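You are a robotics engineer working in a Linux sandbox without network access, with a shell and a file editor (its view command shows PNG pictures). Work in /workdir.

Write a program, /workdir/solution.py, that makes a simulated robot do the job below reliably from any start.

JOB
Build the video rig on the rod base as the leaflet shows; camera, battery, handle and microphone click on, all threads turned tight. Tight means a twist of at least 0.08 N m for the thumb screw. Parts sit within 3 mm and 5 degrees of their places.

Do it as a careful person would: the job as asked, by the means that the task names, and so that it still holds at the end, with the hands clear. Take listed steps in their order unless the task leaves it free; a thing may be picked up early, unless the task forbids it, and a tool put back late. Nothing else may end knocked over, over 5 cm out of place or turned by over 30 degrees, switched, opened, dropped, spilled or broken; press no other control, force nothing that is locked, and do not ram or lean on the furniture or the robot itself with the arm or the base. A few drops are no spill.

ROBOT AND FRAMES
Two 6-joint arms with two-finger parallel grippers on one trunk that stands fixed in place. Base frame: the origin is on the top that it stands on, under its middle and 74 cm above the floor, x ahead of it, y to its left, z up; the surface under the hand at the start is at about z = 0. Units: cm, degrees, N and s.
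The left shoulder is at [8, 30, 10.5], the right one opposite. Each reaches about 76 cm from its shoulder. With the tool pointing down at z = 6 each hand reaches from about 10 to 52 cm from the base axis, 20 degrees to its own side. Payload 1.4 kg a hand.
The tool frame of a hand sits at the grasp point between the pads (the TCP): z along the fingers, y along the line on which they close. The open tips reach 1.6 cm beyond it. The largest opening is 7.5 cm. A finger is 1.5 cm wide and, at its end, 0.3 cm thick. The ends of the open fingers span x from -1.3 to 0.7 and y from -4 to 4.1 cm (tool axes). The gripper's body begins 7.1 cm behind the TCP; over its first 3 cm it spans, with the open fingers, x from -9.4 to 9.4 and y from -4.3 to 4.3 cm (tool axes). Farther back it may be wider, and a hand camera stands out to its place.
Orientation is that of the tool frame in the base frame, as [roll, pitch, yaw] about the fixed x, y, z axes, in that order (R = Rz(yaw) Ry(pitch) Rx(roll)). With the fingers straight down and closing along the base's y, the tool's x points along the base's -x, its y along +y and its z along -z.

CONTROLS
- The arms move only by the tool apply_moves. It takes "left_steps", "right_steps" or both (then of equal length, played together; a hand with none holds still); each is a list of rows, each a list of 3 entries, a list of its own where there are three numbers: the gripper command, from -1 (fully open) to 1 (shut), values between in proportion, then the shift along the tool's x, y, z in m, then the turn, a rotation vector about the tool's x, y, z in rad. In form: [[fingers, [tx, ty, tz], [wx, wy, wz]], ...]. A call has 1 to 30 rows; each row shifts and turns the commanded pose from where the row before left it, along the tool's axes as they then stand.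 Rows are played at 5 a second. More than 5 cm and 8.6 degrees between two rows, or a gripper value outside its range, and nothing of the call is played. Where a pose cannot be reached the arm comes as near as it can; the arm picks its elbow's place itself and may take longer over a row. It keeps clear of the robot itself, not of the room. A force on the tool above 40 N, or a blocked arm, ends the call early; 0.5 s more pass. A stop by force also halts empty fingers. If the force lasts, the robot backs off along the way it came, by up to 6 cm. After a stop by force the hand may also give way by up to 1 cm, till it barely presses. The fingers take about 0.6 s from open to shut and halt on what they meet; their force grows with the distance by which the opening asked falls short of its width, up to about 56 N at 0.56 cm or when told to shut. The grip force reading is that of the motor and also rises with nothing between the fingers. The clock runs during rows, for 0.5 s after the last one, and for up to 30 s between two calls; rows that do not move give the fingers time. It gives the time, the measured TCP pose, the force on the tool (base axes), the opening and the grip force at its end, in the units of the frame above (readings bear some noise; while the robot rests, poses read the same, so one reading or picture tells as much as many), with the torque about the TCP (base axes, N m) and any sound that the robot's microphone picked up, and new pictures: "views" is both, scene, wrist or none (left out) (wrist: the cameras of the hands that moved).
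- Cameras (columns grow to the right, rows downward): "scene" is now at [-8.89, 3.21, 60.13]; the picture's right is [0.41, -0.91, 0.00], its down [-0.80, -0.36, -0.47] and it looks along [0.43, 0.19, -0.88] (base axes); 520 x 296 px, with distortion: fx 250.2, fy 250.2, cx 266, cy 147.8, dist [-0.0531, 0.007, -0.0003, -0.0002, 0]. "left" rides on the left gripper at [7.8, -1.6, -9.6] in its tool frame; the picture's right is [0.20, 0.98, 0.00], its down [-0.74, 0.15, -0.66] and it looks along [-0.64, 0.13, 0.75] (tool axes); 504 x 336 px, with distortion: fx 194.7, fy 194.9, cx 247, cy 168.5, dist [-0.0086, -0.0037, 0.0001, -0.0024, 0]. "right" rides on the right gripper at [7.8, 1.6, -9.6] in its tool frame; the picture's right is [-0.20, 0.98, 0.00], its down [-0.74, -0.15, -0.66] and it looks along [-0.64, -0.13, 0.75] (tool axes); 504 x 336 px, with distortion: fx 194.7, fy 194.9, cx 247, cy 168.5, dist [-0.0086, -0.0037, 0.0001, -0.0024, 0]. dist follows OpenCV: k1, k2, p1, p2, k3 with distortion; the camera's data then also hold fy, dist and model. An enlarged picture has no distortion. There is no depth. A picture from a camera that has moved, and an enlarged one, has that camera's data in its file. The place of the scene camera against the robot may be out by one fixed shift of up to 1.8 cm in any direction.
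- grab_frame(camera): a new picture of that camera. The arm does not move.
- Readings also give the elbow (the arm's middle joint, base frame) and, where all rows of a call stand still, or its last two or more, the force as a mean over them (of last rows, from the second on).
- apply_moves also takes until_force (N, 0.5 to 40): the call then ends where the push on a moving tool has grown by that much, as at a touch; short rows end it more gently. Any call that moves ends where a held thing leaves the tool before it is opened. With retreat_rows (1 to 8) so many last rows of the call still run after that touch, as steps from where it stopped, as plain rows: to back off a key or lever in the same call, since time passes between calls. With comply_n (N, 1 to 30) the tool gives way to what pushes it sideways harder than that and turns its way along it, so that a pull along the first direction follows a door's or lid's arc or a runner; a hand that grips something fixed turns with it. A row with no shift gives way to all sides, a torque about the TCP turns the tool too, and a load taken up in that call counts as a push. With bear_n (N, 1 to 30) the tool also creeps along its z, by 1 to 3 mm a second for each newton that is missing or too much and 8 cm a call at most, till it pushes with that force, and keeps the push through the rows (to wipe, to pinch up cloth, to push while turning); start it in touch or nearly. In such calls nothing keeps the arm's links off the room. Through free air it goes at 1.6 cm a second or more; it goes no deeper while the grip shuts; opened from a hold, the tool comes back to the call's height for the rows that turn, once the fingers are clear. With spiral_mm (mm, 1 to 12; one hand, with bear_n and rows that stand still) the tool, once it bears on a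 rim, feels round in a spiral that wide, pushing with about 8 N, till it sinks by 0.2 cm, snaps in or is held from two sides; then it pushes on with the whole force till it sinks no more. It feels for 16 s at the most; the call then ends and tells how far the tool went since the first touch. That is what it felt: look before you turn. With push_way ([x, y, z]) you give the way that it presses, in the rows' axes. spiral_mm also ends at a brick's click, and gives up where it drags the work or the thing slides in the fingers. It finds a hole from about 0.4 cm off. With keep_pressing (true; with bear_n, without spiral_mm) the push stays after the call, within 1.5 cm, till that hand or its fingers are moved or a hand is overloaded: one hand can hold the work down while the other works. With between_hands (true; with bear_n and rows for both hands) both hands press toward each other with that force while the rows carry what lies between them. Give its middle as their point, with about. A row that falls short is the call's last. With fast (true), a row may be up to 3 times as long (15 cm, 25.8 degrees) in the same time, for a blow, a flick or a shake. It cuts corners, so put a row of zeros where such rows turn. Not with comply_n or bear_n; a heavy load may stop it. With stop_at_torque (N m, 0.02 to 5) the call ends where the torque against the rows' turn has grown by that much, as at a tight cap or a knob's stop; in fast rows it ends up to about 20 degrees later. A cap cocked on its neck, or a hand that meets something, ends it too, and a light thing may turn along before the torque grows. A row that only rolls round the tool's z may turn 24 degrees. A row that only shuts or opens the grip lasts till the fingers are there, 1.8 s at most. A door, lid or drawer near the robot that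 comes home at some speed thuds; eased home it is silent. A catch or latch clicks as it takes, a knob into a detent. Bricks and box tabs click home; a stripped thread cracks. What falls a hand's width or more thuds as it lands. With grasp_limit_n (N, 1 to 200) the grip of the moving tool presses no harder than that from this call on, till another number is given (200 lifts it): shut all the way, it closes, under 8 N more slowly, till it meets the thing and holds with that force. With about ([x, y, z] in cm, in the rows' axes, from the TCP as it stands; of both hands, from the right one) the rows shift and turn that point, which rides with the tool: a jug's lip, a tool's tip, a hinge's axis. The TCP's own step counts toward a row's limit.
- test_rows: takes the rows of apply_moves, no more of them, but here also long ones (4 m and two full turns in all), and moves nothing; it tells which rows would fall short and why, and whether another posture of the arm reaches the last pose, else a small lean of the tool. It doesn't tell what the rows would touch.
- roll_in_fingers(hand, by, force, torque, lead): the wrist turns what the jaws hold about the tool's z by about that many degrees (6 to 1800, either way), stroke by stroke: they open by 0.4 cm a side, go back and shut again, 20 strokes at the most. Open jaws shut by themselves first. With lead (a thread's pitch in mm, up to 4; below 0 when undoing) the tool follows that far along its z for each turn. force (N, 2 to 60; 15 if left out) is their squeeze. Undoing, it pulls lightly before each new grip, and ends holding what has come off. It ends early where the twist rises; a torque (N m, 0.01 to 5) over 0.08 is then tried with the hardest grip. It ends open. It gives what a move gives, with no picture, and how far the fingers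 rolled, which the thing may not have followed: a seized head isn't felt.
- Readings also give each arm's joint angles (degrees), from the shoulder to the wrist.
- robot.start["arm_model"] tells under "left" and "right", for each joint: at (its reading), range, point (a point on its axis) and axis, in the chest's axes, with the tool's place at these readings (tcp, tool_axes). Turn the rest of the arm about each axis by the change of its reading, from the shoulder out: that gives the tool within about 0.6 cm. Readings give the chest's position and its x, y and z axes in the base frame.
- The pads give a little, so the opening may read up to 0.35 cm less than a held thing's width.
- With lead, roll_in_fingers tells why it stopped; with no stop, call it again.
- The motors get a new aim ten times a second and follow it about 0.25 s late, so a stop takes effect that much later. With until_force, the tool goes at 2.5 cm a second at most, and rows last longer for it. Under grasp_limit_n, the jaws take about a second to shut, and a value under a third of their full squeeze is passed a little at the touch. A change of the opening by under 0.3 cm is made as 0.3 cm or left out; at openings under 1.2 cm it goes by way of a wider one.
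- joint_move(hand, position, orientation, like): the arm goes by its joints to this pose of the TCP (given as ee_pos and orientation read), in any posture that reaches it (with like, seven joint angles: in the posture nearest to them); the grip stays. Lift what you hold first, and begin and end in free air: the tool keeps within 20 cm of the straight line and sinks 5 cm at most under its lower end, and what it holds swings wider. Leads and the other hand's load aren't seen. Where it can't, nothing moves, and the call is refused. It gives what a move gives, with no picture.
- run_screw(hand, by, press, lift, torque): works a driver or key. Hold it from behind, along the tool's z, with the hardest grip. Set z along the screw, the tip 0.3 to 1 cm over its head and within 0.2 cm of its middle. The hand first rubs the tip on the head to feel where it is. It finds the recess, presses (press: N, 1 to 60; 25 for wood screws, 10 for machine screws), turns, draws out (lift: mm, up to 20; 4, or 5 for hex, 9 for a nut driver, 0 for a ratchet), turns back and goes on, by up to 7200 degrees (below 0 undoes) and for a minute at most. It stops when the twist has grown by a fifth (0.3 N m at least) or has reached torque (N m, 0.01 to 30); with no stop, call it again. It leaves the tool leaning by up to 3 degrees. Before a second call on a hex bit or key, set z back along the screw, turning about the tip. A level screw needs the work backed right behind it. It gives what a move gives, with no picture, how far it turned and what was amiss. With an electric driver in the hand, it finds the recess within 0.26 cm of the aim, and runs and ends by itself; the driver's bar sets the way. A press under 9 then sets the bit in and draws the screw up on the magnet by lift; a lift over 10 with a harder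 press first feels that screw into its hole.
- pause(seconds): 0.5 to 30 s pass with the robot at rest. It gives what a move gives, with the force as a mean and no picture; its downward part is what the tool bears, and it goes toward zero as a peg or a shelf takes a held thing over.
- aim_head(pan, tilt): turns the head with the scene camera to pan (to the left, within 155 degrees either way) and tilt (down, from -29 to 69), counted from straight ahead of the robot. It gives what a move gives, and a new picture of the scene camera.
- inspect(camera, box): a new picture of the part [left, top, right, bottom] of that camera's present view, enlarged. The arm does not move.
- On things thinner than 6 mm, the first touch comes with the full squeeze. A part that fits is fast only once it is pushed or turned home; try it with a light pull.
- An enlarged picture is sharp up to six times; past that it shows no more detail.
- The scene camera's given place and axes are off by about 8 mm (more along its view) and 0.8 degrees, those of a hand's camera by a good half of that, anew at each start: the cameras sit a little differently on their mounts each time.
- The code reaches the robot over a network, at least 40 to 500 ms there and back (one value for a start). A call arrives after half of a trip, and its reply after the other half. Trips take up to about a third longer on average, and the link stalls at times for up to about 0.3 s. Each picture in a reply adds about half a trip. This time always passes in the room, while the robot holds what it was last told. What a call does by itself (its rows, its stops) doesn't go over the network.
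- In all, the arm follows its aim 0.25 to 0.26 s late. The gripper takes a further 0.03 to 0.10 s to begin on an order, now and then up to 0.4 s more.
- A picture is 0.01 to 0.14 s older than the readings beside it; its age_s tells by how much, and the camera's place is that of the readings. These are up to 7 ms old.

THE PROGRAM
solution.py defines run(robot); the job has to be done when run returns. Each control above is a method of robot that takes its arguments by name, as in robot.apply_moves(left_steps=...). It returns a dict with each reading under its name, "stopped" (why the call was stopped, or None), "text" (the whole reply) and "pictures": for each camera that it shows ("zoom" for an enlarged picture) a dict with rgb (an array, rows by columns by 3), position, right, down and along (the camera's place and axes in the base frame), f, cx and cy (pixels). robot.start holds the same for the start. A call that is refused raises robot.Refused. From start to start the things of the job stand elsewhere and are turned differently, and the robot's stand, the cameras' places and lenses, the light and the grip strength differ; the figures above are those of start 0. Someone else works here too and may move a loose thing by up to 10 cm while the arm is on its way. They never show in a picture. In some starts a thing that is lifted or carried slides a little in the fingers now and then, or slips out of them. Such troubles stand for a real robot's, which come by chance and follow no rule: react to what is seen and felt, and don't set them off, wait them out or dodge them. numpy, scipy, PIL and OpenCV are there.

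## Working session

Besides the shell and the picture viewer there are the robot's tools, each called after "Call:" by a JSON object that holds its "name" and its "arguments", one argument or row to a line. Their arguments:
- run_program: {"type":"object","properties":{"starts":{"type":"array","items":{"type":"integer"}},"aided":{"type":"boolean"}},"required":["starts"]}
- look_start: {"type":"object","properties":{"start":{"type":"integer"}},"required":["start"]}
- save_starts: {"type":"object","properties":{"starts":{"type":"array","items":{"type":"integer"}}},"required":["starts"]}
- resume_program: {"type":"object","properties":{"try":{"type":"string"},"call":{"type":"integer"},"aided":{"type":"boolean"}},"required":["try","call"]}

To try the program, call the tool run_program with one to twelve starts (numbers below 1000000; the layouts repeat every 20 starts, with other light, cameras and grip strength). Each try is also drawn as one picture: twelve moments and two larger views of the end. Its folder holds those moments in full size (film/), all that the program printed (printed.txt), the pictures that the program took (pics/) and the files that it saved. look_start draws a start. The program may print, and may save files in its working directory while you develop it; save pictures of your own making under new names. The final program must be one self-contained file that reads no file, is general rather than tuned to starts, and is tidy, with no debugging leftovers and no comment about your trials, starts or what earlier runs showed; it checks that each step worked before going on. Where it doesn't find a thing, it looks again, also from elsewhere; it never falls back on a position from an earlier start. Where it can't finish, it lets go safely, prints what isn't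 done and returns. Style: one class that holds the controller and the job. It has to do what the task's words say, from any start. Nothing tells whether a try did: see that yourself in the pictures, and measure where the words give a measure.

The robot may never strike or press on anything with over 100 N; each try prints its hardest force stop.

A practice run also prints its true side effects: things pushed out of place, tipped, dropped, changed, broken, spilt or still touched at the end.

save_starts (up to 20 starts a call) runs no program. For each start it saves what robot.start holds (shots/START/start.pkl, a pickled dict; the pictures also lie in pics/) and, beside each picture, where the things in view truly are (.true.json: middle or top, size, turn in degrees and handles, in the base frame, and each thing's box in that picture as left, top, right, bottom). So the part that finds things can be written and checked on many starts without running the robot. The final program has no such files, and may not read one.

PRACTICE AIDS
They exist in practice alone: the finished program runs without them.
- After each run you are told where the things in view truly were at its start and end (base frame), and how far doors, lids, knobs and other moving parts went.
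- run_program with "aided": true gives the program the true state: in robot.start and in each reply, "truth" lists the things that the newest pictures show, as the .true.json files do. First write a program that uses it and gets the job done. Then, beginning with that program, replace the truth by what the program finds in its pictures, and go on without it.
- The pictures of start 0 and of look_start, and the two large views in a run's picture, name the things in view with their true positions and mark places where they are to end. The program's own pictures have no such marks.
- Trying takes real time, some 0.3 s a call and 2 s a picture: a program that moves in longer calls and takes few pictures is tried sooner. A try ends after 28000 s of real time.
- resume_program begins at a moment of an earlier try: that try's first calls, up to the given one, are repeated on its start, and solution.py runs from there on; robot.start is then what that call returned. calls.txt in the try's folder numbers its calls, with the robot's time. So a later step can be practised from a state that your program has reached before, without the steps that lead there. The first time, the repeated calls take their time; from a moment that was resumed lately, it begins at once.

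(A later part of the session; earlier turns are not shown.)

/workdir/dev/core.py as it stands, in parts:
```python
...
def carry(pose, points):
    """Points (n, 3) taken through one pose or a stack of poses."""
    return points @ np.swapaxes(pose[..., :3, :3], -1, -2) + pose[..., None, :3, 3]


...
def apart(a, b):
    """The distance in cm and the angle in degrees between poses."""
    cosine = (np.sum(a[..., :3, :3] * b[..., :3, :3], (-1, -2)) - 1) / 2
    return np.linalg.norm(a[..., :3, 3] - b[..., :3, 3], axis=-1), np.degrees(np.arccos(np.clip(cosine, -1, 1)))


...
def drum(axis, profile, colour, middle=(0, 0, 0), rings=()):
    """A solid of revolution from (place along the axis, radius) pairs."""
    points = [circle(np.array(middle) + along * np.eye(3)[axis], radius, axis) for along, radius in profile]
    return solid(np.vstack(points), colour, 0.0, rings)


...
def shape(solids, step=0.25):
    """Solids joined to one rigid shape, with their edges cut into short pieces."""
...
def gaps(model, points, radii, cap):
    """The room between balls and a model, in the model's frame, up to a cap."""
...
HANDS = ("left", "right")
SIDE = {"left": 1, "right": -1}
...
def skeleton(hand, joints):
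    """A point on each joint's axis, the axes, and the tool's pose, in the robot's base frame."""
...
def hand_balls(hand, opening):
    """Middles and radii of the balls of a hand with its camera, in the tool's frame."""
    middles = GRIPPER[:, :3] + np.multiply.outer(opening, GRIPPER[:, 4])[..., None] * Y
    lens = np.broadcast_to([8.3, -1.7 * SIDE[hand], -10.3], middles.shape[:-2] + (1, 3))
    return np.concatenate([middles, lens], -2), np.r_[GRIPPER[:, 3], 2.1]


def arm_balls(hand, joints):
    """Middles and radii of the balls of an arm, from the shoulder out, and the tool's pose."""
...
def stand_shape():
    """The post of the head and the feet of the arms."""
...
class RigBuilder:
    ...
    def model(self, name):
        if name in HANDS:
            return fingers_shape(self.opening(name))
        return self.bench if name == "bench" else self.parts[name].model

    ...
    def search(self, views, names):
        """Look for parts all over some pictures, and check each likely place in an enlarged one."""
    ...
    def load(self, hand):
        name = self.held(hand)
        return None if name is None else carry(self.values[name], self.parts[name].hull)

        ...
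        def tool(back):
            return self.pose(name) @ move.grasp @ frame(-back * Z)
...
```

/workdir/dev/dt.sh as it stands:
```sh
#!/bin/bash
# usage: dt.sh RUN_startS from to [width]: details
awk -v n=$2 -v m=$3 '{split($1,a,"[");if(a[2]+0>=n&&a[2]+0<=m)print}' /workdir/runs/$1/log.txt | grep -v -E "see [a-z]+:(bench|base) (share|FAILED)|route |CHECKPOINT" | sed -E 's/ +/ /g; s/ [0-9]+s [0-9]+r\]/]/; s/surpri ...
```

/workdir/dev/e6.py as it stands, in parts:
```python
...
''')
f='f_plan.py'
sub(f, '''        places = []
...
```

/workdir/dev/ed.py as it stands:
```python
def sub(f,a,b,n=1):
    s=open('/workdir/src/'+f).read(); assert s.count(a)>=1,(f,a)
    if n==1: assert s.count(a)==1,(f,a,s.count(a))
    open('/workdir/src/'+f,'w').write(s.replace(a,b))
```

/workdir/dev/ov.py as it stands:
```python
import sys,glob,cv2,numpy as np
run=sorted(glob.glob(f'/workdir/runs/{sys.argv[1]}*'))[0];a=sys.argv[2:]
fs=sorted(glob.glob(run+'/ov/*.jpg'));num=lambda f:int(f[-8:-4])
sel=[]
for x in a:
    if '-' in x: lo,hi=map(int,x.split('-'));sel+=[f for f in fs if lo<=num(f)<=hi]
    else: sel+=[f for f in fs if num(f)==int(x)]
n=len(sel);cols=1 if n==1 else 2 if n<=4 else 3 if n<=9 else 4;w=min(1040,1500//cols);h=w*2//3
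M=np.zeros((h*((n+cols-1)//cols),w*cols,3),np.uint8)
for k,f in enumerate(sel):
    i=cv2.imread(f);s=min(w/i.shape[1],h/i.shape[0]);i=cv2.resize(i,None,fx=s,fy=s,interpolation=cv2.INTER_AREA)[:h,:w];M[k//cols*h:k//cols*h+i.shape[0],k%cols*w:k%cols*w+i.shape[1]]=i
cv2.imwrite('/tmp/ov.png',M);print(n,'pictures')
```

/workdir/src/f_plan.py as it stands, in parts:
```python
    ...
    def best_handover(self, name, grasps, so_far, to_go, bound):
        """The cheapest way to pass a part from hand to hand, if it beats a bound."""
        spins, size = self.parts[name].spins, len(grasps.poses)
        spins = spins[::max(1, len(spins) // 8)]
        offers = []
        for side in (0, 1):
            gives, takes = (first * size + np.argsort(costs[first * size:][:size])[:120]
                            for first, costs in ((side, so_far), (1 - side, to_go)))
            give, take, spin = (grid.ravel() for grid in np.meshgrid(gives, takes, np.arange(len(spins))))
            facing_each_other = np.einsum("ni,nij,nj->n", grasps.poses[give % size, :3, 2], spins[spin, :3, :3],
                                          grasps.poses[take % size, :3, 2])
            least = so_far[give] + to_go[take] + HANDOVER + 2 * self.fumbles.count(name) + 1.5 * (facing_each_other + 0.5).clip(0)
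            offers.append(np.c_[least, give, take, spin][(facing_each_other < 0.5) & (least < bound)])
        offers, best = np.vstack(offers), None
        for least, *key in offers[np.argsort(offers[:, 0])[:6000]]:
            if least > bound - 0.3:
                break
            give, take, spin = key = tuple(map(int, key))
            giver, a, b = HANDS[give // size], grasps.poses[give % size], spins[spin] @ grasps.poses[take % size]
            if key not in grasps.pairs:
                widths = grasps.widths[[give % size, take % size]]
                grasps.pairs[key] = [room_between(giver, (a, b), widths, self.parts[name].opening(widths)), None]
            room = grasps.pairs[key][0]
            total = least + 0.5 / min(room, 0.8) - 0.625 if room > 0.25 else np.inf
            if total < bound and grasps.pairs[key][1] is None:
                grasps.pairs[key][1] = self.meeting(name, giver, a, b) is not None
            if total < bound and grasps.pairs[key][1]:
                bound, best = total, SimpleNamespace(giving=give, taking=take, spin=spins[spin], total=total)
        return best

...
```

View /tmp/ov.png

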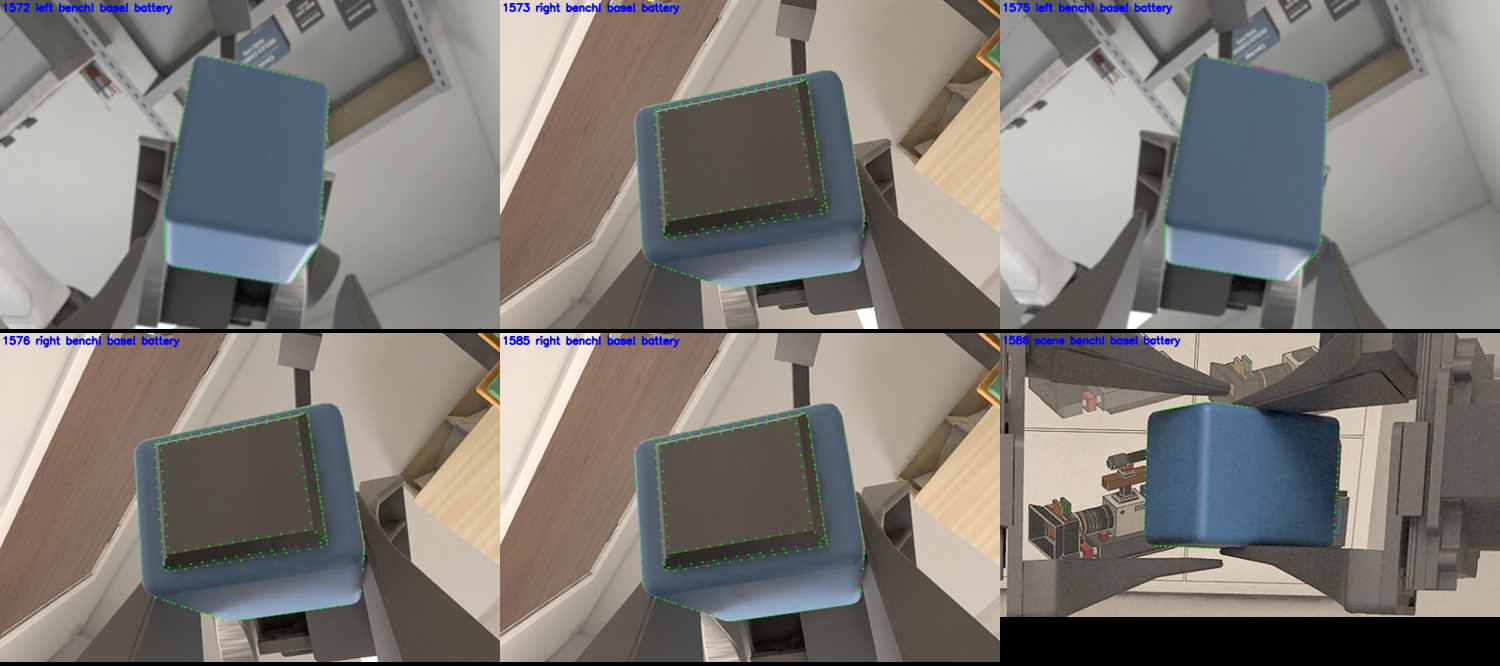

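```bash
cd /workdir/dev; python3 - <<'EOF'
from ed import sub
sub('f_plan.py','''            total = least + 0.5 / min(room, 0.8) - 0.625 if room > 0.25 else np.inf
''','''            total = least + 0.5 / min(room, 0.8) - 0.625 if room > np.clip(0.12 * radius, 0.25, 0.6) else np.inf
''')
sub('f_plan.py','''        spins, size = self.parts[name].spins, len(grasps.poses)
        spins = spins[::''','''        spins, radius, size = self.parts[name].spins, self.model(name).radius, len(grasps.poses)
        spins = spins[::''')
EOF
./dt.sh 047_start5 575 720 210 | grep -v "see " | sed "s/\['hardest.*//" | cut -c1-200
```

```text
[576] play left 1 {'grasp_limit_n': 3} lag [0.23 0.01 -0.01 -0.01 0.14 -0.02] F [-0.1, 0.3, -1.1] w 1.78 []
[577] play left 1 {} lag [0.16 0.01 -0. -0.01 0.15 0.] F [0.1, 0.0, -0.1] w 2.78 []
[581] LEFT lens support [-0.16 11.31 1.6 -0. 0. 0.] off [0.1 0.34] [([29.8, 23.3, 3.6], 90.0, 1)]
[581] DONE lens support lens support error 0.32 [([29.8, 23.3, 3.6], 90.0, 1)]
[585] PLAN camera 6.0s 35>rT60 rT15 l29:5.6
[585] PICK camera right w 4.8 grasp [0.78 7.3 3.8] [-0.87 -0. -0.5]
[586] play right 1 {} lag [-0.07 0.17 -0.47 0.32 0.06 -0.01] F [-0.7, 0.4, 0.5] w 5.91 []
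[589] TROUBLE the camera is not where it was ['fit', 'fit', 'fetch', 'bring', 'pick', 'pick', 'seize']
[589] RECOVER False
[591] play right 1 {} lag [-0.02 -0. 0. -0. -0. 0.01] F [-0.7, 0.1, 0.5] w 6.91 []
[601] resync right None [-1.02 -0.54 0.41 -0.45 -0.36 -0.93]
[607] resync left None [0.15 -0.58 1.11 -0.26 -0.01 0.37]
[615] resync left None [0.14 -0.63 1.11 -0.58 0.23 -0.15]
[617] FORGET camera
[617] VERIFY camera False [-19.29 -19.36 3.34 2.15 -0.35 1.96] [([10.3, -4.2, 2.8], 62.0, 90)]
[620] identify camera [24.4 4.8 3.95] False 
[621] identify camera [25.2 8. 2.8] False 
[625] identify camera [-21.2 -18.8 2.8] True [-20.73 -11.28 2.8 1.93 -0.47 1.96]
[625] PLAN camera 1.6s 46>rH l0:4.5
[625] PICK camera right w 4.8 grasp [0.61 5.54 3.51] [-0.68 -0.71 -0.18]
[626] play right 1 {} lag [0.11 -0.19 0.23 0.21 -0.19 0.05] F [-0.6, 0.0, 0.1] w 5.91 []
[633] settle in 1 [-0.01 -0.03 -0.07] 0.08
[634] play right 1 {'grasp_limit_n': 200} lag [-0.22 -0.09 0. -0.06 -0.08 -0.05] F [-1.0, -0.8, -0.4] w 4.78 []
[636] resync right camera [-0.06 0.34 0.41 1.77 -0.22 0.08]
[638] PLAN camera 3.0s 43>rH lT52 r30:1.6
[641] PICK camera left w 5.6 grasp [0. 2.12 4.26] [0. 0.79 -0.61]
[642] play left 1 {} lag [0.28 0.35 -0.49 0.46 0.02 0.06] F [0.5, 1.4, 0.3] w 6.67 []
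[654] settle in 2 [-0.05 0.01 -0.05] 0.07
[655] play left 1 {'grasp_limit_n': 200} lag [-0.08 0. -0.1 0.08 0.04 -0.06] F [-0.3, 0.7, 0.9] w 5.59 []
[657] play right 1 {} lag [-0.08 -0.09 -0.06 -0.13 -0.13 0.3] F [0.5, -0.3, 0.5] w 5.97 []
[658] resync right None [0.03 -0.8 0.21 -2.09 0.06 -0.03]
[660] PLAN camera 2.2s 78>lT52 r30:1.1
[660] PUT camera left None [-0.83 -29.58 1.4 -0. -0. -2.09]
[669] play left 10 {} lag [0. 1.7 1.25 3.9 1.27 0.05] F [-1.2, 2.0, -1.0] w 5.59 ['stopped in row 10 (left hand): the arm was blocked; the commanded pose is now the measured one']
[669] TROUBLE a move was stopped: stopped in row 10 (left hand): the arm was blocked; the commanded pose is now the measured one ['fit', 'fit', 'fetch', 'bring', 'put', 'put', 'present', 'line_up', 's
[669] RECOVER True
[670] play left 1 {'grasp_limit_n': 200} lag [0. 1.7 1.25 3.9 1.27 0.05] F [-0.5, 1.0, 0.1] w 5.59 []
[674] play left 5 {} lag [0. 1.7 1.25 3.92 1.28 0.04] F [0.0, 0.6, -0.9] w 5.59 ['stopped in row 5 (left hand): the arm was blocked; the commanded pose is now the measured one']
[674] play right 5 {} lag [0. 0. 0. 0. 0. 0.] F [-0.1, 0.8, 0.0] w 5.97 ['stopped in row 5 (left hand): the arm was blocked; the commanded pose is now the measured one']
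[674] TROUBLE IN RECOVER a move was stopped: stopped in row 5 (left hand): the arm was blocked; the commanded pose is now the measured one
[674] RECOVER False
[675] play left 1 {'grasp_limit_n': 200} lag [0.01 1.73 1.2 3.99 1.31 0.02] F [0.1, 0.4, -0.8] w 5.59 []
[681] PLAN camera 2.3s 51>lT52 r30:1.0
[681] PUT camera left None [-0.83 -29.58 1.4 -0. -0. -2.09]
[686] play left 10 {} lag [0. 1.69 1.24 3.83 1.27 0.04] F [-1.0, 1.2, 1.3] w 5.59 ['stopped in row 10 (left hand): the arm was blocked; the commanded pose is now the measured one']
[686] TROUBLE a move was stopped: stopped in row 10 (left hand): the arm was blocked; the commanded pose is now the measured one ['fit', 'fit', 'fetch', 'bring', 'put', 'put', 'present', 'line_up', 's
[686] RECOVER True
[687] play left 1 {'grasp_limit_n': 200} lag [-0. 1.63 1.27 3.81 1.32 0.03] F [-0.5, 0.3, 1.1] w 5.59 []
[691] PLAN camera 2.0s 51>l51:1.8
[691] PUT camera left None [-13.58 -17.67 0.6 0. 0. 2.62]
[692] resync left camera [-0.31 -0.13 0.58 -1.64 -1.17 -0.35]
[696] settle in 1 [0.18 0.04 -0.01] 0.18
[700] advance to -0.45 got 0.03 lag [-0.17 0.59 0.24 -0.02 -0.02 0.19] F [-2.7, 1.8, 1.0] side [0.21 -0.04 -0.01] [-0.5 0.02 0.39]
[702] play left 1 {'grasp_limit_n': 3} lag [0.05 -0.23 -0.04 -0.32 0.14 -0.15] F [0.7, 0.0, 0.1] w 5.59 []
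[703] play left 1 {} lag [0.04 -0.19 0.14 -0.34 0.14 -0.06] F [-0.4, 0.4, -0.5] w 6.7 []
[707] LEFT camera [-13.44 -17.63 0.67 -0.01 -0.01 2.61] off [0.16 0.78] [([14.7, -8.9, 3.9], 60.0, 2)]
[712] PLAN camera 0.5s 0>l0:3.1
[712] PICK camera left w 4.8 grasp [0. 4.9 4.25] [0. -0. -1.]
[713] play left 1 {} lag [0.28 0.24 -0.21 0.24 -0.09 0.02] F [-0.8, 1.9, 2.5] w 5.99 []
```

```bash
cd /workdir/dev; cat > t49.py <<'EOF'
from core import *
import pickle,glob,re
np.set_printoptions(suppress=True,linewidth=170,precision=2)
out=[]
for s in (0,2,4,5,6,8,9,11):
    log=open(f'../runs/047_start{s}/log.txt').read()
    a=int(re.search(r'\[(\d+) [^\n]*STEP camera',log).group(1));b=int(re.search(r'\[(\d+) [^\n]*DONE camera',log).group(1))
    for n in range(a,b):
        try: d=pickle.load(open(f'../runs/047_start{s}/ck/{n}.pkl','rb'))
        except: continue
        h=d['parents'].get('camera')
        if h in HANDS:
            A,M=skeleton(h,d['aims'][h])[2],skeleton(h,d['motors'][h])[2]
            out.append((*apart(A,M),s,n))
out=np.array(out);print(out[np.argsort(-out[:,0])[:12]]);print(out[np.argsort(-out[:,1])[:12]])
d=pickle.load(open('../runs/047_start5/ck/669.pkl','rb'));m=d['motors']['left']
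print(np.degrees(m),apart(skeleton('left',m-np.radians([0,1.7,1.25,3.9,1.27,.05]))[2],skeleton('left',m)[2]))
EOF
python3 t49.py
```

```text
[[  4.3    7.24   5.   685.  ]
 [  3.9    6.95   5.   668.  ]
 [  3.76   6.61   6.   551.  ]
 [  3.68   6.66   6.   554.  ]
 [  3.65   6.56   5.   681.  ]
 [  3.65   6.56   5.   679.  ]
 [  3.5    6.13   5.   691.  ]
 [  3.43   5.46   4.   572.  ]
 [  3.38   5.74   2.   527.  ]
 [  3.27   5.28   4.   633.  ]
 [  3.25   6.07  11.   626.  ]
 [  3.25   6.54   4.   583.  ]]
[[  4.3    7.24   5.   685.  ]
 [  3.9    6.95   5.   668.  ]
 [  3.68   6.66   6.   554.  ]
 [  3.76   6.61   6.   551.  ]
 [  3.65   6.56   5.   681.  ]
 [  3.65   6.56   5.   679.  ]
 [  3.25   6.54   4.   583.  ]
 [  3.24   6.54   4.   580.  ]
 [  3.24   6.54   4.   577.  ]
 [  3.22   6.49   4.   587.  ]
 [  3.21   6.49   4.   586.  ]
 [  3.21   6.49   4.   584.  ]]
[-70.87  32.93  87.18  12.84 -29.22 -27.22] (np.float64(3.946861182906149), np.float64(6.991210153816577))
```

```bash
cd /workdir/dev; ./dt.sh 047_start9 528 556 230 | sed "s/\['hardest.*//" | grep -v "see .*share [01]\.[09]"; echo; ./dt.sh 047_start7 250 258 200;  echo; ./dt.sh 047_start10 265 290 160
```

```text
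[528] push 0.0 [0.6, -1.1, 0.0] [-0.35 1.6 13.15] [0.05 0.08 -0.33 0.45 0.04 -0.11]
[532] DONE camera camera error 0.15 [([30.0, -3.3, 8.1], -90.0, 0)]
[533] resync left None [-0.12 -0.42 1.09 -0.3 0.11 0.09]
[536] PLAN hood 0.5s 76>rH l37:7.8
[536] PICK hood right w 0.25 grasp [0.16 5.96 10.21] [-0.26 -0.94 -0.23]
[537] play right 1 {} lag [-0.08 -0.13 0.42 -0.32 0.1 0.03] F [-0.2, 0.4, 1.0] w 1.38 []
[545] play right 6 {} lag [-0.87 2.61 -3.3 0.75 -0.27 -0.4] F [-1.1, -4.1, -0.9] w 1.38 ['right hand out of reach, approached as far as the arm can: row 3 (row 3: the arm would meet the other arm; short by 0.4 cm and 0.0 degrees)'
[545] resync right None [0.59 -2.36 3.05 -0.53 0.07 0.25]
[546] play right 10 {} lag [0.49 1.04 -1.28 0.28 3.67 0.38] F [0.0, -16.0, 2.1] w 1.38 ['right hand out of reach, approached as far as the arm can: row 2 (row 2: the arm would meet the other arm; short by 1.3 cm and 1.0 degrees)',
[546] resync right None [-0.37 -0.94 1.18 -0.19 -3.59 -0.32]
[547] play right 10 {} lag [0.41 0.72 -1.02 0.26 4.2 0.13] F [1.0, -24.6, 3.1] w 1.38 ['right hand out of reach, approached as far as the arm can: row 2 (row 2: the arm would meet the other arm; short by 0.6 cm and 0.0 degrees)', 
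[547] resync right None [-0.3 -0.62 0.92 -0.17 -4.12 -0.08]
[548] play right 10 {} lag [0. 0. 0. 0. 0. 0.] F [0.8, -0.7, -0.4] w 1.38 ['the left upper arm leant on something, up to 33 N', 'hardest press of base, trunk or arm so far: 33 N', 'stopped in row 3 (right hand): the force on the t
[548] TROUBLE a move was stopped: stopped in row 3 (right hand): the force on the tool passed its limit at 40 N (the readings are from after the stop) (hand on the other arm); the commanded pose is now the measured one ['fit', 'fi
[548] RECOVER False
[549] play left 2 {} lag [0.09 -0.24 0.49 -0.55 0.16 0.07] F [1.0, -4.8, -3.0] w 0.0 
[549] play right 2 {} lag [-0.03 0.03 0. -0.06 -1.05 -0.] F [0.1, -1.2, -0.1] w 1.38 
[550] play right 1 {} lag [-0.04 0.03 0.01 -0.07 -1.09 -0.12] F [0.3, -1.3, 0.6] w 2.39 
[551] play right 9 {} lag [-0.12 -0.74 0.58 -0.44 -1.38 0.23] F [0.6, 2.0, 0.4] w 2.39 
[551] resync right None [0.4 0.49 -0.33 0.22 1.58 -0.08]
[552] play right 24 {} lag [-0.03 0.25 -0.61 0.77 -0.31 -0.38] F [1.1, 1.3, 0.5] w 2.39 
[553] play right 24 {} lag [-0.26 0.36 0.83 -0.55 0.25 -0.09] F [0.7, -0.6, 0.7] w 2.39 
[554] play right 24 {} lag [-0.5 0.37 -0.62 0.63 -0.37 0.06] F [-2.2, 3.5, -0.9] w 2.39 
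[555] play right 24 {} lag [-0.1 0.43 -0.07 -0.46 0.2 0.05] F [4.1, 4.7, -2.9] w 2.39 
[556] play right 25 {} lag [0.22 -0.92 1.6 -1.12 0.04 -0.01] F [-2.5, 3.0, -2.4] w 2.39 
[556] resync right None [0.06 1.17 -1.85 0.9 -0.24 0.16]

[250] TROUBLE IN RECOVER out of the left arm's reach
[250] RECOVER False
[251] play left 1 {'grasp_limit_n': 200} lag [0.08 0.02 -0.04 0.03 -0. 0.] F [0.6, -2.0, 0.2] w 1.38 []
[254] see left:rod 1 share 0.72 n 72 sur 9.7 moved 0.14cm 0.2deg colour 0.68 SLIP
[254] see scene:rod 1 share 0.97 n 68 sur 4.3 moved 0.15cm 0.2deg colour 0.60 SLIP
[257] PLAN rod 1 11.6s 13>lT13 l7:4.1
[257] PUT rod 1 left None [16. 37.5 1.55 0. 0. 2.62]
[258] resync left rod 1 [-0.4 0.89 -1.23 -9.78 5.15 -4.26]
[258] TROUBLE row 1 steps farther than a row can; nothing moved ['fit', 'fit', 'fetch', 'bring', 'put', 'put', 'present', 'travel', 'glide', 'drive', 'play', 'play', 'call', 'call', '_answer']
[258] RECOVER True

[266] identify rod 2 [-6. -41.6 0.75] False 
[267] identify rod 2 [-10. -42.8 0.75] False 
[268] identify rod 2 [-0.8 -40.8 0.75] False 
[269] identify rod 2 [25.6 8.8 0.75] False 
[270] see right:rod 2 share 0.92 n 81 sur 0.1 moved 0.05cm 1.6deg colour 0.62
[270] identify rod 2 [25.2 -17.6 0.75] True [26.18 -16.95 0.81 -0.02 0.16 -3.04]
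[270] PLAN rod 2 7.8s FAIL
[273] see right:rod 2 FAILED n 150
[273] see scene:rod 2 FAILED n 157
[275] resync right None [0.04 -0.4 1.11 -0.64 -0.04 -0.22]
[277] see right:rod 2 share 0.76 n 142 sur 19.3 moved 0.93cm 4.2deg colour 0.60
[277] see scene:rod 2 FAILED n 100
[277] VERIFY rod 2 True [26.99 -16.6 0.75 -0.02 0.16 -3.12] [([33.6, 20.0, 2.3], -90.0, 0), ([33.0, -7.5, 3.0], 90.0, 16), ([30.0, -18.0, 2.8], -90.0, 0)]
[277] PLAN rod 2 3.1s FAIL
[277] PLAN rod 2 2.6s FAIL
[277] PLAN rod 2 3.9s FAIL
[277] PLAN microphone 5.3s 29>rH l30:3.5
[277] PLAN microphone 6.1s 29>rH l30:3.5
[277] PICK microphone right w 1.96 grasp [0.2 -0.75 3.22] [-0.22 -0.5 -0.84]
[278] play right 1 {} lag [0.23 0.15 0.28 0.08 -0. -0.04] F [5.7, 2.0, 1.4] w 3.09 []
[281] see right:microphone FAILED n 155
[281] TROUBLE the microphone is not where it was ['fit', 'fit', 'fetch', 'set_aside', 'bring', 'pick', 'pick', 'seize']
[281] RECOVER False
[283] play right 1 {} lag [0.05 -0.08 0.24 -0.19 -0.04 0.09] F [-0.1, 0.6, -0.1] w 4.1 []
[287] see right:microphone FAILED n 174
[287] see scene:microphone share 0.88 n 178 sur 0.8 moved 0.04cm 0.5deg colour 0.85
[287] VERIFY microphone True [19.22 -13.1 1.61 0.06 -0.44 0.08] [([50.7, -33.0, 1.7], -87.0, 59)]
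[289] resync right None [0.02 0.49 -1.61 0.68 -0.02 -0.2]
```

```bash
cd /workdir/dev; grep -h -oE "row [0-9]+: [a-z' ]+; short by [0-9.]+ cm and [0-9.]+" ../runs/047_start*/log.txt | sed -E 's/row [0-9]+: //' | sort | uniq -c | sort -rn | head -20; grep -c "out of reach" ../runs/047_start*/log.txt; grep -H resync ../runs/047_start*/log.txt | python3 -c "
import sys,re,numpy as np
r=[]
for l in sys.stdin:
    v=np.array(re.search(r'\[([^\[\]]*)\]\s*$',l).group(1).split(),float);r.append((np.abs(v).max(),l.strip()[12:130]))
r.sort(reverse=True)
for x in r[:22]: print(x[1])
print(len(r))"; python3 ov.py 047_start10 281-281 286-287
```

```text
      3 the arm would meet the robot's body; short by 0.5 cm and 1.0
      2 the arm would meet the robot's body; short by 0.8 cm and 1.0
      2 the arm would meet the robot's body; short by 0.7 cm and 1.0
      1 the arm would meet the robot's body; short by 0.6 cm and 1.0
      1 the arm would meet the robot's body; short by 0.4 cm and 2.0
      1 the arm would meet the other arm; short by 1.3 cm and 1.0
      1 the arm would meet the other arm; short by 0.8 cm and 0.0
      1 the arm would meet the other arm; short by 0.6 cm and 0.0
      1 the arm would meet the other arm; short by 0.4 cm and 0.0
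../runs/047_start0/log.txt:5
../runs/047_start1/log.txt:1
../runs/047_start10/log.txt:0
../runs/047_start11/log.txt:0
../runs/047_start12/log.txt:0
../runs/047_start2/log.txt:0
../runs/047_start4/log.txt:4
../runs/047_start5/log.txt:0
../runs/047_start6/log.txt:0
../runs/047_start7/log.txt:0
../runs/047_start8/log.txt:0
../runs/047_start9/log.txt:3
start7/log.txt:[258 661s 1424r]   resync left rod 1 [-0.4   0.89 -1.23 -9.78  5.15 -4.26]
start12/log.txt:[256 638s 1418r]   resync left rod 1 [ 1.73 -0.48  4.44 -6.35 -2.04 -1.81]
start7/log.txt:[293 756s 1559r]   resync left rod 1 [ 0.24  1.98  3.41 -4.3   0.69  0.35]
start9/log.txt:[547 1524s 2236r]   resync right None [-0.3  -0.62  0.92 -0.17 -4.12 -0.08]
start6/log.txt:[555 1406s 2205r]   resync left camera [ 0.35  0.28  2.33 -3.83  0.55 -2.71]
start9/log.txt:[546 1523s 2235r]   resync right None [-0.37 -0.94  1.18 -0.19 -3.59 -0.32]
start5/log.txt:[1109 2950s 4021r]   resync right None [ 0.6  -1.59  3.39 -1.7   0.74 -0.1 ]
start11/log.txt:[1144 2634s 3879r]   resync right None [ 0.29 -1.53  3.37 -2.15  0.4   0.31]
start9/log.txt:[545 1522s 2234r]   resync right None [ 0.59 -2.36  3.05 -0.53  0.07  0.25]
start1/log.txt:[323 942s 1560r]   resync left None [-0.01  1.59 -3.01  1.8  -0.26  0.4 ]
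start6/log.txt:[860 1986s 2837r]   resync left None [-0.33  1.25 -2.88  1.68 -0.06 -0.12]
start2/log.txt:[534 1454s 2231r]   resync left None [-0.43  0.95 -2.82  1.8  -0.31 -0.02]
start11/log.txt:[1220 2796s 4082r]   resync left None [ 0.06 -1.48  2.72 -1.01  0.4  -0.2 ]
start2/log.txt:[935 2288s 3212r]   resync left microphone [ 0.29  0.48  0.8  -2.63  0.07  1.09]
start1/log.txt:[220 602s 1262r]   resync left None [ 0.4  -1.14  2.61 -1.2   0.18 -0.13]
start2/log.txt:[387 1051s 1839r]   resync left thumb screw 1 [-0.09  0.25 -0.05 -0.31 -0.43  2.57]
start1/log.txt:[370 1096s 1674r]   resync left None [ 0.42 -1.17  2.56 -0.82  0.83  0.01]
start1/log.txt:[250 706s 1355r]   resync left None [ 0.01 -1.44  2.55 -1.16  0.17  0.07]
start4/log.txt:[241 622s 1347r]   resync left thumb screw 2 [ 0.05  0.04 -0.18 -0.26 -0.09  2.51]
start2/log.txt:[975 2363s 3308r]   resync left None [-0.19  1.08 -2.51  1.5  -0.28 -0.04]
start11/log.txt:[714 1854s 2618r]   resync left None [ 0.37  0.05 -0.1   1.82 -0.25  2.51]
start4/log.txt:[690 1773s 2551r]   resync right hood [-0.56 -0.7   2.41 -2.46 -1.05  1.28]
313
3 pictures
```

View /tmp/ov.png

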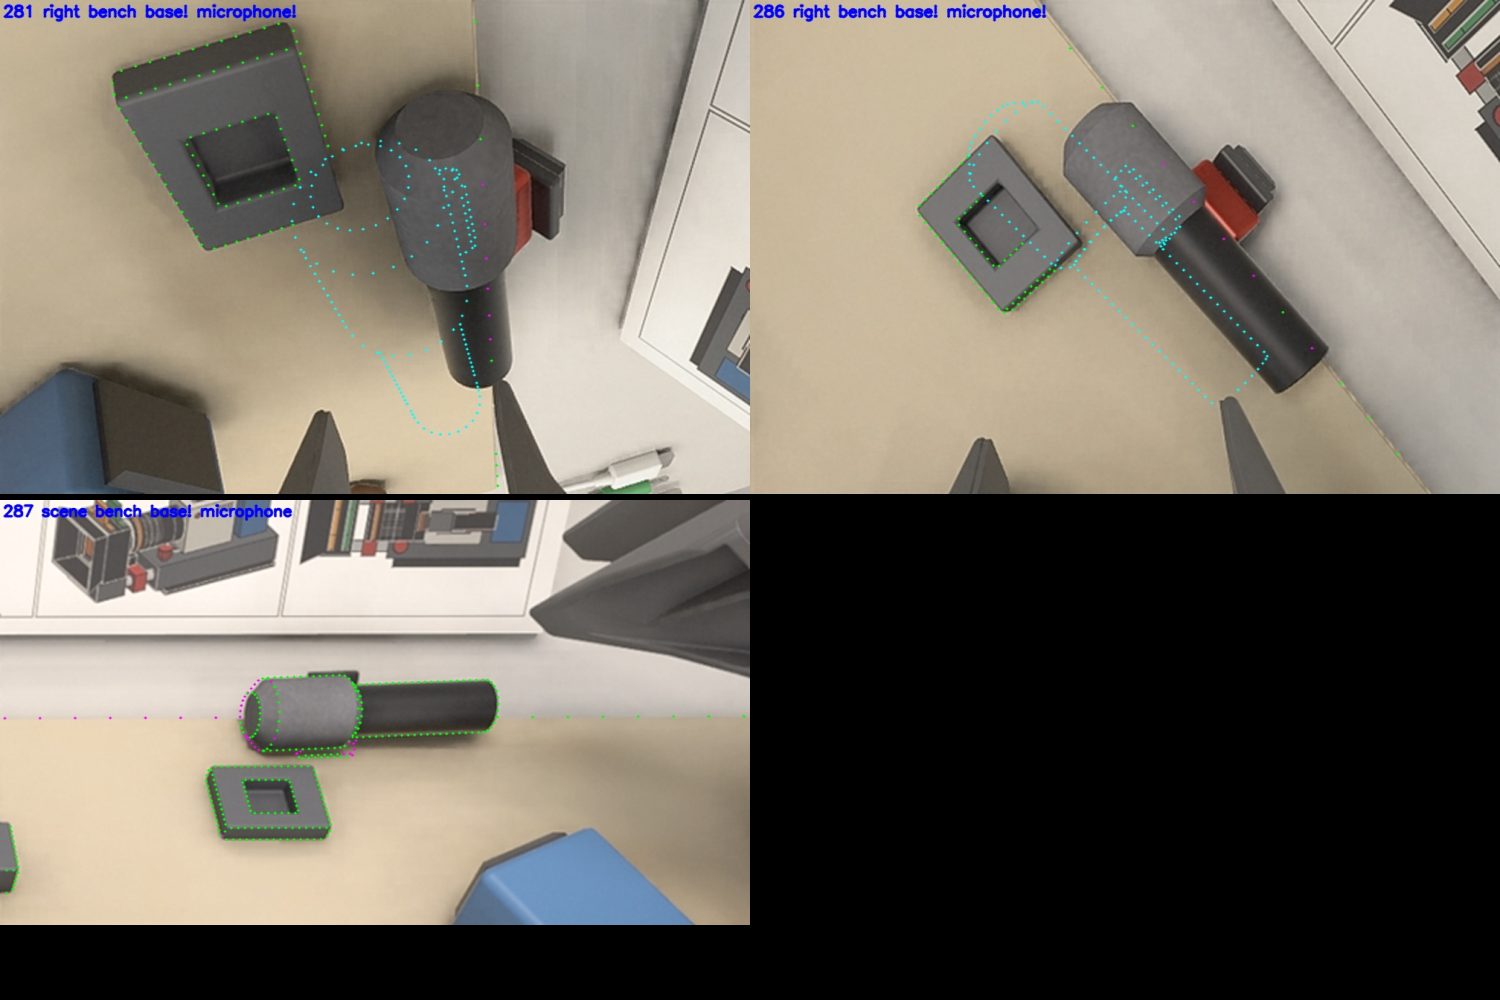

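```bash
cd /workdir/dev; for s in 0 1 4; do grep -n "out of reach" ../runs/047_start$s/log.txt | cut -c1-260; done; ./dt.sh 047_start0 515 545 120 | grep -E "PICK|PUT|settle|PLAN"; python3 - <<'EOF'
import pickle,re
from core import *
np.set_printoptions(suppress=True,linewidth=170,precision=1)
for s in (0,1,4):
    for l in open(f'../runs/047_start{s}/log.txt'):
        if 'out of reach' in l:
            n=int(l[1:].split()[0]);h=l.split('play ')[1].split()[0]
            try: d=pickle.load(open(f'../runs/047_start{s}/ck/{n}.pkl','rb'))
            except: continue
            m=d['motors'][h];a,r,tool=arm_balls(h,m);mi,ra=hand_balls(h,d['reply'][h+'_grip_width']);p=np.vstack([a[3:],carry(tool,mi)]);r=np.r_[r[3:],ra]
            g=gaps(stand_shape(),p,r,20);print(s,n,h,np.degrees(m),'tcp',tool[:3,3],tool[:3,2],'nearest',p[g.argmin()],r[g.argmin()],g.min().round(1),g.argmin())
EOF
```

```text
647:[460 1431s 2156r]   play left 10 {} lag [-0.09  0.22  0.99 -1.3   0.02  0.  ] F [-0.7, -0.1, -0.4] w 3.04 ["left hand out of reach, approached as far as the arm can: row 1 (row 1: the arm would meet the robot's body; short by 0.4 cm and 2.0 degrees)"]
649:[461 1432s 2157r]   play left 10 {} lag [-0.09  0.21  0.98 -1.29  0.02  0.  ] F [0.5, -0.4, 1.2] w 3.04 ["left hand out of reach, approached as far as the arm can: row 1 (row 1: the arm would meet the robot's body; short by 0.6 cm and 1.0 degrees)"]
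651:[462 1434s 2157r]   play left 10 {} lag [-0.09  0.21  0.98 -1.29  0.02  0.  ] F [0.0, 0.8, 0.7] w 3.04 ["left hand out of reach, approached as far as the arm can: row 1 (row 1: the arm would meet the robot's body; short by 0.5 cm and 1.0 degrees)"]
653:[463 1435s 2158r]   play left 10 {} lag [-0.09  0.22  0.97 -1.29  0.02 -0.  ] F [0.0, -0.5, 0.7] w 3.04 ["left hand out of reach, approached as far as the arm can: row 1 (row 1: the arm would meet the robot's body; short by 0.5 cm and 1.0 degrees)"]
655:[464 1436s 2159r]   play left 10 {} lag [-0.09  0.22  0.97 -1.29  0.02 -0.  ] F [0.0, 0.0, 1.0] w 3.04 ["left hand out of reach, approached as far as the arm can: row 1 (row 1: the arm would meet the robot's body; short by 0.5 cm and 1.0 degrees)"]
302:[202 541s 1220r]   play left 24 {} lag [-1.12  0.85 -0.39 -0.16  0.05 -0.95] F [0.3, -0.4, 0.8] w 2.69 ['left hand out of reach, approached as far as the arm can: row 23 (row 23: the arm would meet the other arm; short by 0.8 cm and 0.0 degrees)']
785:[564 1503s 2290r]   play left 10 {} lag [-0.07 -0.05  0.43 -0.38 -0.25 -0.15] F [0.6, -2.1, 0.5] w 5.89 ["left hand out of reach, approached as far as the arm can: row 1 (row 1: the arm would meet the robot's body; short by 0.8 cm and 1.0 degrees)"]
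786:[565 1503s 2290r]   play left 10 {} lag [-0.15 -0.12  0.52 -0.47 -0.25 -0.11] F [-0.3, 1.0, 0.6] w 5.89 ["left hand out of reach, approached as far as the arm can: row 1 (row 1: the arm would meet the robot's body; short by 0.7 cm and 1.0 degrees)"]
787:[566 1504s 2291r]   play left 10 {} lag [-0.15 -0.12  0.52 -0.47 -0.25 -0.11] F [1.0, 0.5, 0.9] w 5.89 ["left hand out of reach, approached as far as the arm can: row 1 (row 1: the arm would meet the robot's body; short by 0.7 cm and 1.0 degrees)"]
788:[567 1505s 2291r]   play left 10 {} lag [-0.15 -0.17  0.52 -0.47 -0.25 -0.11] F [-0.1, 1.5, 0.9] w 5.89 ["left hand out of reach, approached as far as the arm can: row 1 (row 1: the arm would meet the robot's body; short by 0.8 cm and 1.0 degrees)"]
[529] PLAN camera 0.7s 2>rH l0:3.8
[529] PICK camera right w 4.8 grasp [0.9 4.9 3.35] [-1. -0. -0.]
[538] settle in 2 [0.01 -0.09 -0.06] 0.11
[543] PLAN camera 0.3s 2>rH l0:1.6
0 460 left [ 14.9  -4.1 134.9  66.7  -7.2  19.3] tcp [16.2 36.4  4. ] [-0.3  0.  -0.9] nearest [15.1 34.8  2.8] 0.135 4.5 20
0 461 left [ 14.9  -4.1 134.9  66.7  -7.2  19.3] tcp [16.2 36.4  4. ] [-0.3  0.  -0.9] nearest [15.1 34.8  2.8] 0.135 4.5 20
0 462 left [ 14.9  -4.1 134.9  66.7  -7.2  19.3] tcp [16.2 36.4  4. ] [-0.3  0.  -0.9] nearest [15.1 34.8  2.8] 0.135 4.5 20
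0 463 left [ 14.9  -4.1 134.9  66.7  -7.2  19.3] tcp [16.2 36.4  4. ] [-0.3  0.  -0.9] nearest [15.1 34.8  2.8] 0.135 4.5 20
0 464 left [ 14.9  -4.1 134.9  66.7  -7.2  19.3] tcp [16.2 36.4  4. ] [-0.3  0.  -0.9] nearest [15.1 34.8  2.8] 0.135 4.5 20
4 564 left [-83.8  41.3  75.1  36.5 -18.7  79.6] tcp [ 21.1 -21.9   5.1] [ 0.4 -0.4 -0.8] nearest [ 8.6  6.2 34.1] 4.5 1.8 5
4 565 left [-83.7  41.4  75.   36.6 -18.7  79.6] tcp [ 21.2 -21.9   5.1] [ 0.4 -0.4 -0.8] nearest [ 8.6  6.2 34.1] 4.5 1.8 5
4 566 left [-83.7  41.4  75.   36.6 -18.7  79.6] tcp [ 21.2 -21.9   5.1] [ 0.4 -0.4 -0.8] nearest [ 8.6  6.2 34.1] 4.5 1.8 5
4 567 left [-83.7  41.4  75.   36.6 -18.7  79.6] tcp [ 21.2 -21.9   5. ] [ 0.4 -0.4 -0.8] nearest [ 8.6  6.1 34.1] 4.5 1.8 5
```

```bash
cd /workdir/dev; cat > t50.py <<'EOF'
import pickle,re,glob
from core import *
np.set_printoptions(suppress=True,linewidth=170,precision=1)
post=shape([drum(2, [(0, 6), (70, 6)], "dark", (-2, 0, 0))],5);R=[]
for s in (0,1,2,4,5,6,7,8,9,10,11,12):
    for n,name,k,r in pickle.load(open(f'../runs/047_start{s}/calls.pkl','rb')):
        if name!='apply_moves': continue
        for h in HANDS:
            if h+'_steps' not in k: continue
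            m=np.radians(r[h + "_joint angles"])[[0, 1, 3, 4, 5, 6]] - [0, 0, 0, 0, np.pi / 2, 0];m[[0,4,5]]*=-SIDE[h]
            a,ar,tool=arm_balls(h,m);mi,ra=hand_balls(h,r[h+'_grip_width']);p=carry(tool,mi);ra=ra+.12*np.minimum(ra,3)
            own=(cdist(p,a[:10])-ra[:,None]-ar[:10]).min()
            P,Rr=np.vstack([a[3:],p]),np.r_[ar[3:]+.3,ra];g=gaps(post,P,Rr,20)
            R.append((s,n,own,g.min(),*P[g.argmin()],'out of reach' in r['text']))
R=np.array(R,float)
print(R[np.argsort(R[:,2])[:16]]);print(R[np.argsort(R[:,3])[:24]])
EOF
python3 t50.py
```

```text
[[  0.  466.   -0.4  19.6   6.1  30.   36.8   0. ]
 [  0.  465.   -0.3  19.6   6.1  30.   36.8   0. ]
 [  0.  459.   -0.3  19.6   6.1  30.   36.8   0. ]
 [  0.  462.   -0.3  19.6   6.1  30.   36.8   1. ]
 [  0.  461.   -0.3  19.6   6.1  30.   36.8   1. ]
 [  0.  464.   -0.3  19.6   6.1  30.   36.8   1. ]
 [  0.  460.   -0.3  19.6   6.1  30.   36.8   1. ]
 [  0.  463.   -0.3  19.6   6.1  30.   36.8   1. ]
 [  0.  457.   -0.2  19.5   5.9  30.   36.8   0. ]
 [  0.  467.   -0.   18.8   4.5  29.6  36.7   0. ]
 [ 12.  141.    0.2  20.    8.3  30.2  21.8   0. ]
 [ 12.  143.    0.2  20.    8.3  30.2  21.8   0. ]
 [ 12.  142.    0.2  20.    8.3  30.2  21.8   0. ]
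 [  0.  455.    0.3  19.4   5.6  29.9  36.8   0. ]
 [ 12.  140.    0.4  20.    8.4  30.3  21.8   0. ]
 [  8.  665.    0.6  10.3  -5.6  21.6  31.2   0. ]]
[[   8.   719.    16.5    0.2    7.8    0.6   32.3    0. ]
 [   6.  1023.    16.4    0.2    8.5    0.1   20.5    0. ]
 [   2.   868.    14.7    0.2    7.9   -2.9   21.3    0. ]
 [   4.   559.    17.5    0.5    8.1    1.6   33.6    0. ]
 [   4.   561.    17.6    1.2    8.8    0.5   32.5    0. ]
 [   0.   937.    14.1    1.3    7.3   -6.9   24.8    0. ]
 [   5.   717.    12.8    1.3    9.     1.4   35.7    0. ]
 [   1.   268.    15.2    1.4    9.1    5.1   32.7    0. ]
 [   5.   721.    14.8    1.4    9.1    0.3   33.7    0. ]
 [   5.   719.    13.8    1.4    9.1    0.6   34.6    0. ]
 [   1.   366.    16.7    1.4    9.1    1.    35.2    0. ]
 [   1.   291.    16.2    1.5    9.     1.9   36.2    0. ]
 [   1.   270.    15.3    1.5    9.2    5.1   32.6    0. ]
 [   1.   271.    15.3    1.5    9.2    5.1   32.7    0. ]
 [   4.   564.    17.7    1.5    8.6    6.2   34.1    1. ]
 [   5.   725.    14.9    1.5    9.2    0.4   33.8    0. ]
 [   5.   723.    14.9    1.5    9.2    0.3   33.7    0. ]
 [   4.   567.    17.7    1.5    8.6    6.1   34.1    1. ]
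 [   4.   568.    17.7    1.5    8.6    6.1   34.1    0. ]
 [   4.   565.    17.7    1.5    8.6    6.2   34.1    1. ]
 [   4.   566.    17.7    1.5    8.6    6.2   34.1    1. ]
 [   4.   569.    17.7    1.5    8.6    6.2   34.1    0. ]
 [   5.   724.    14.9    1.6    9.2    0.3   33.7    0. ]
 [   5.   722.    15.     1.6    9.2    0.3   33.6    0. ]]
```

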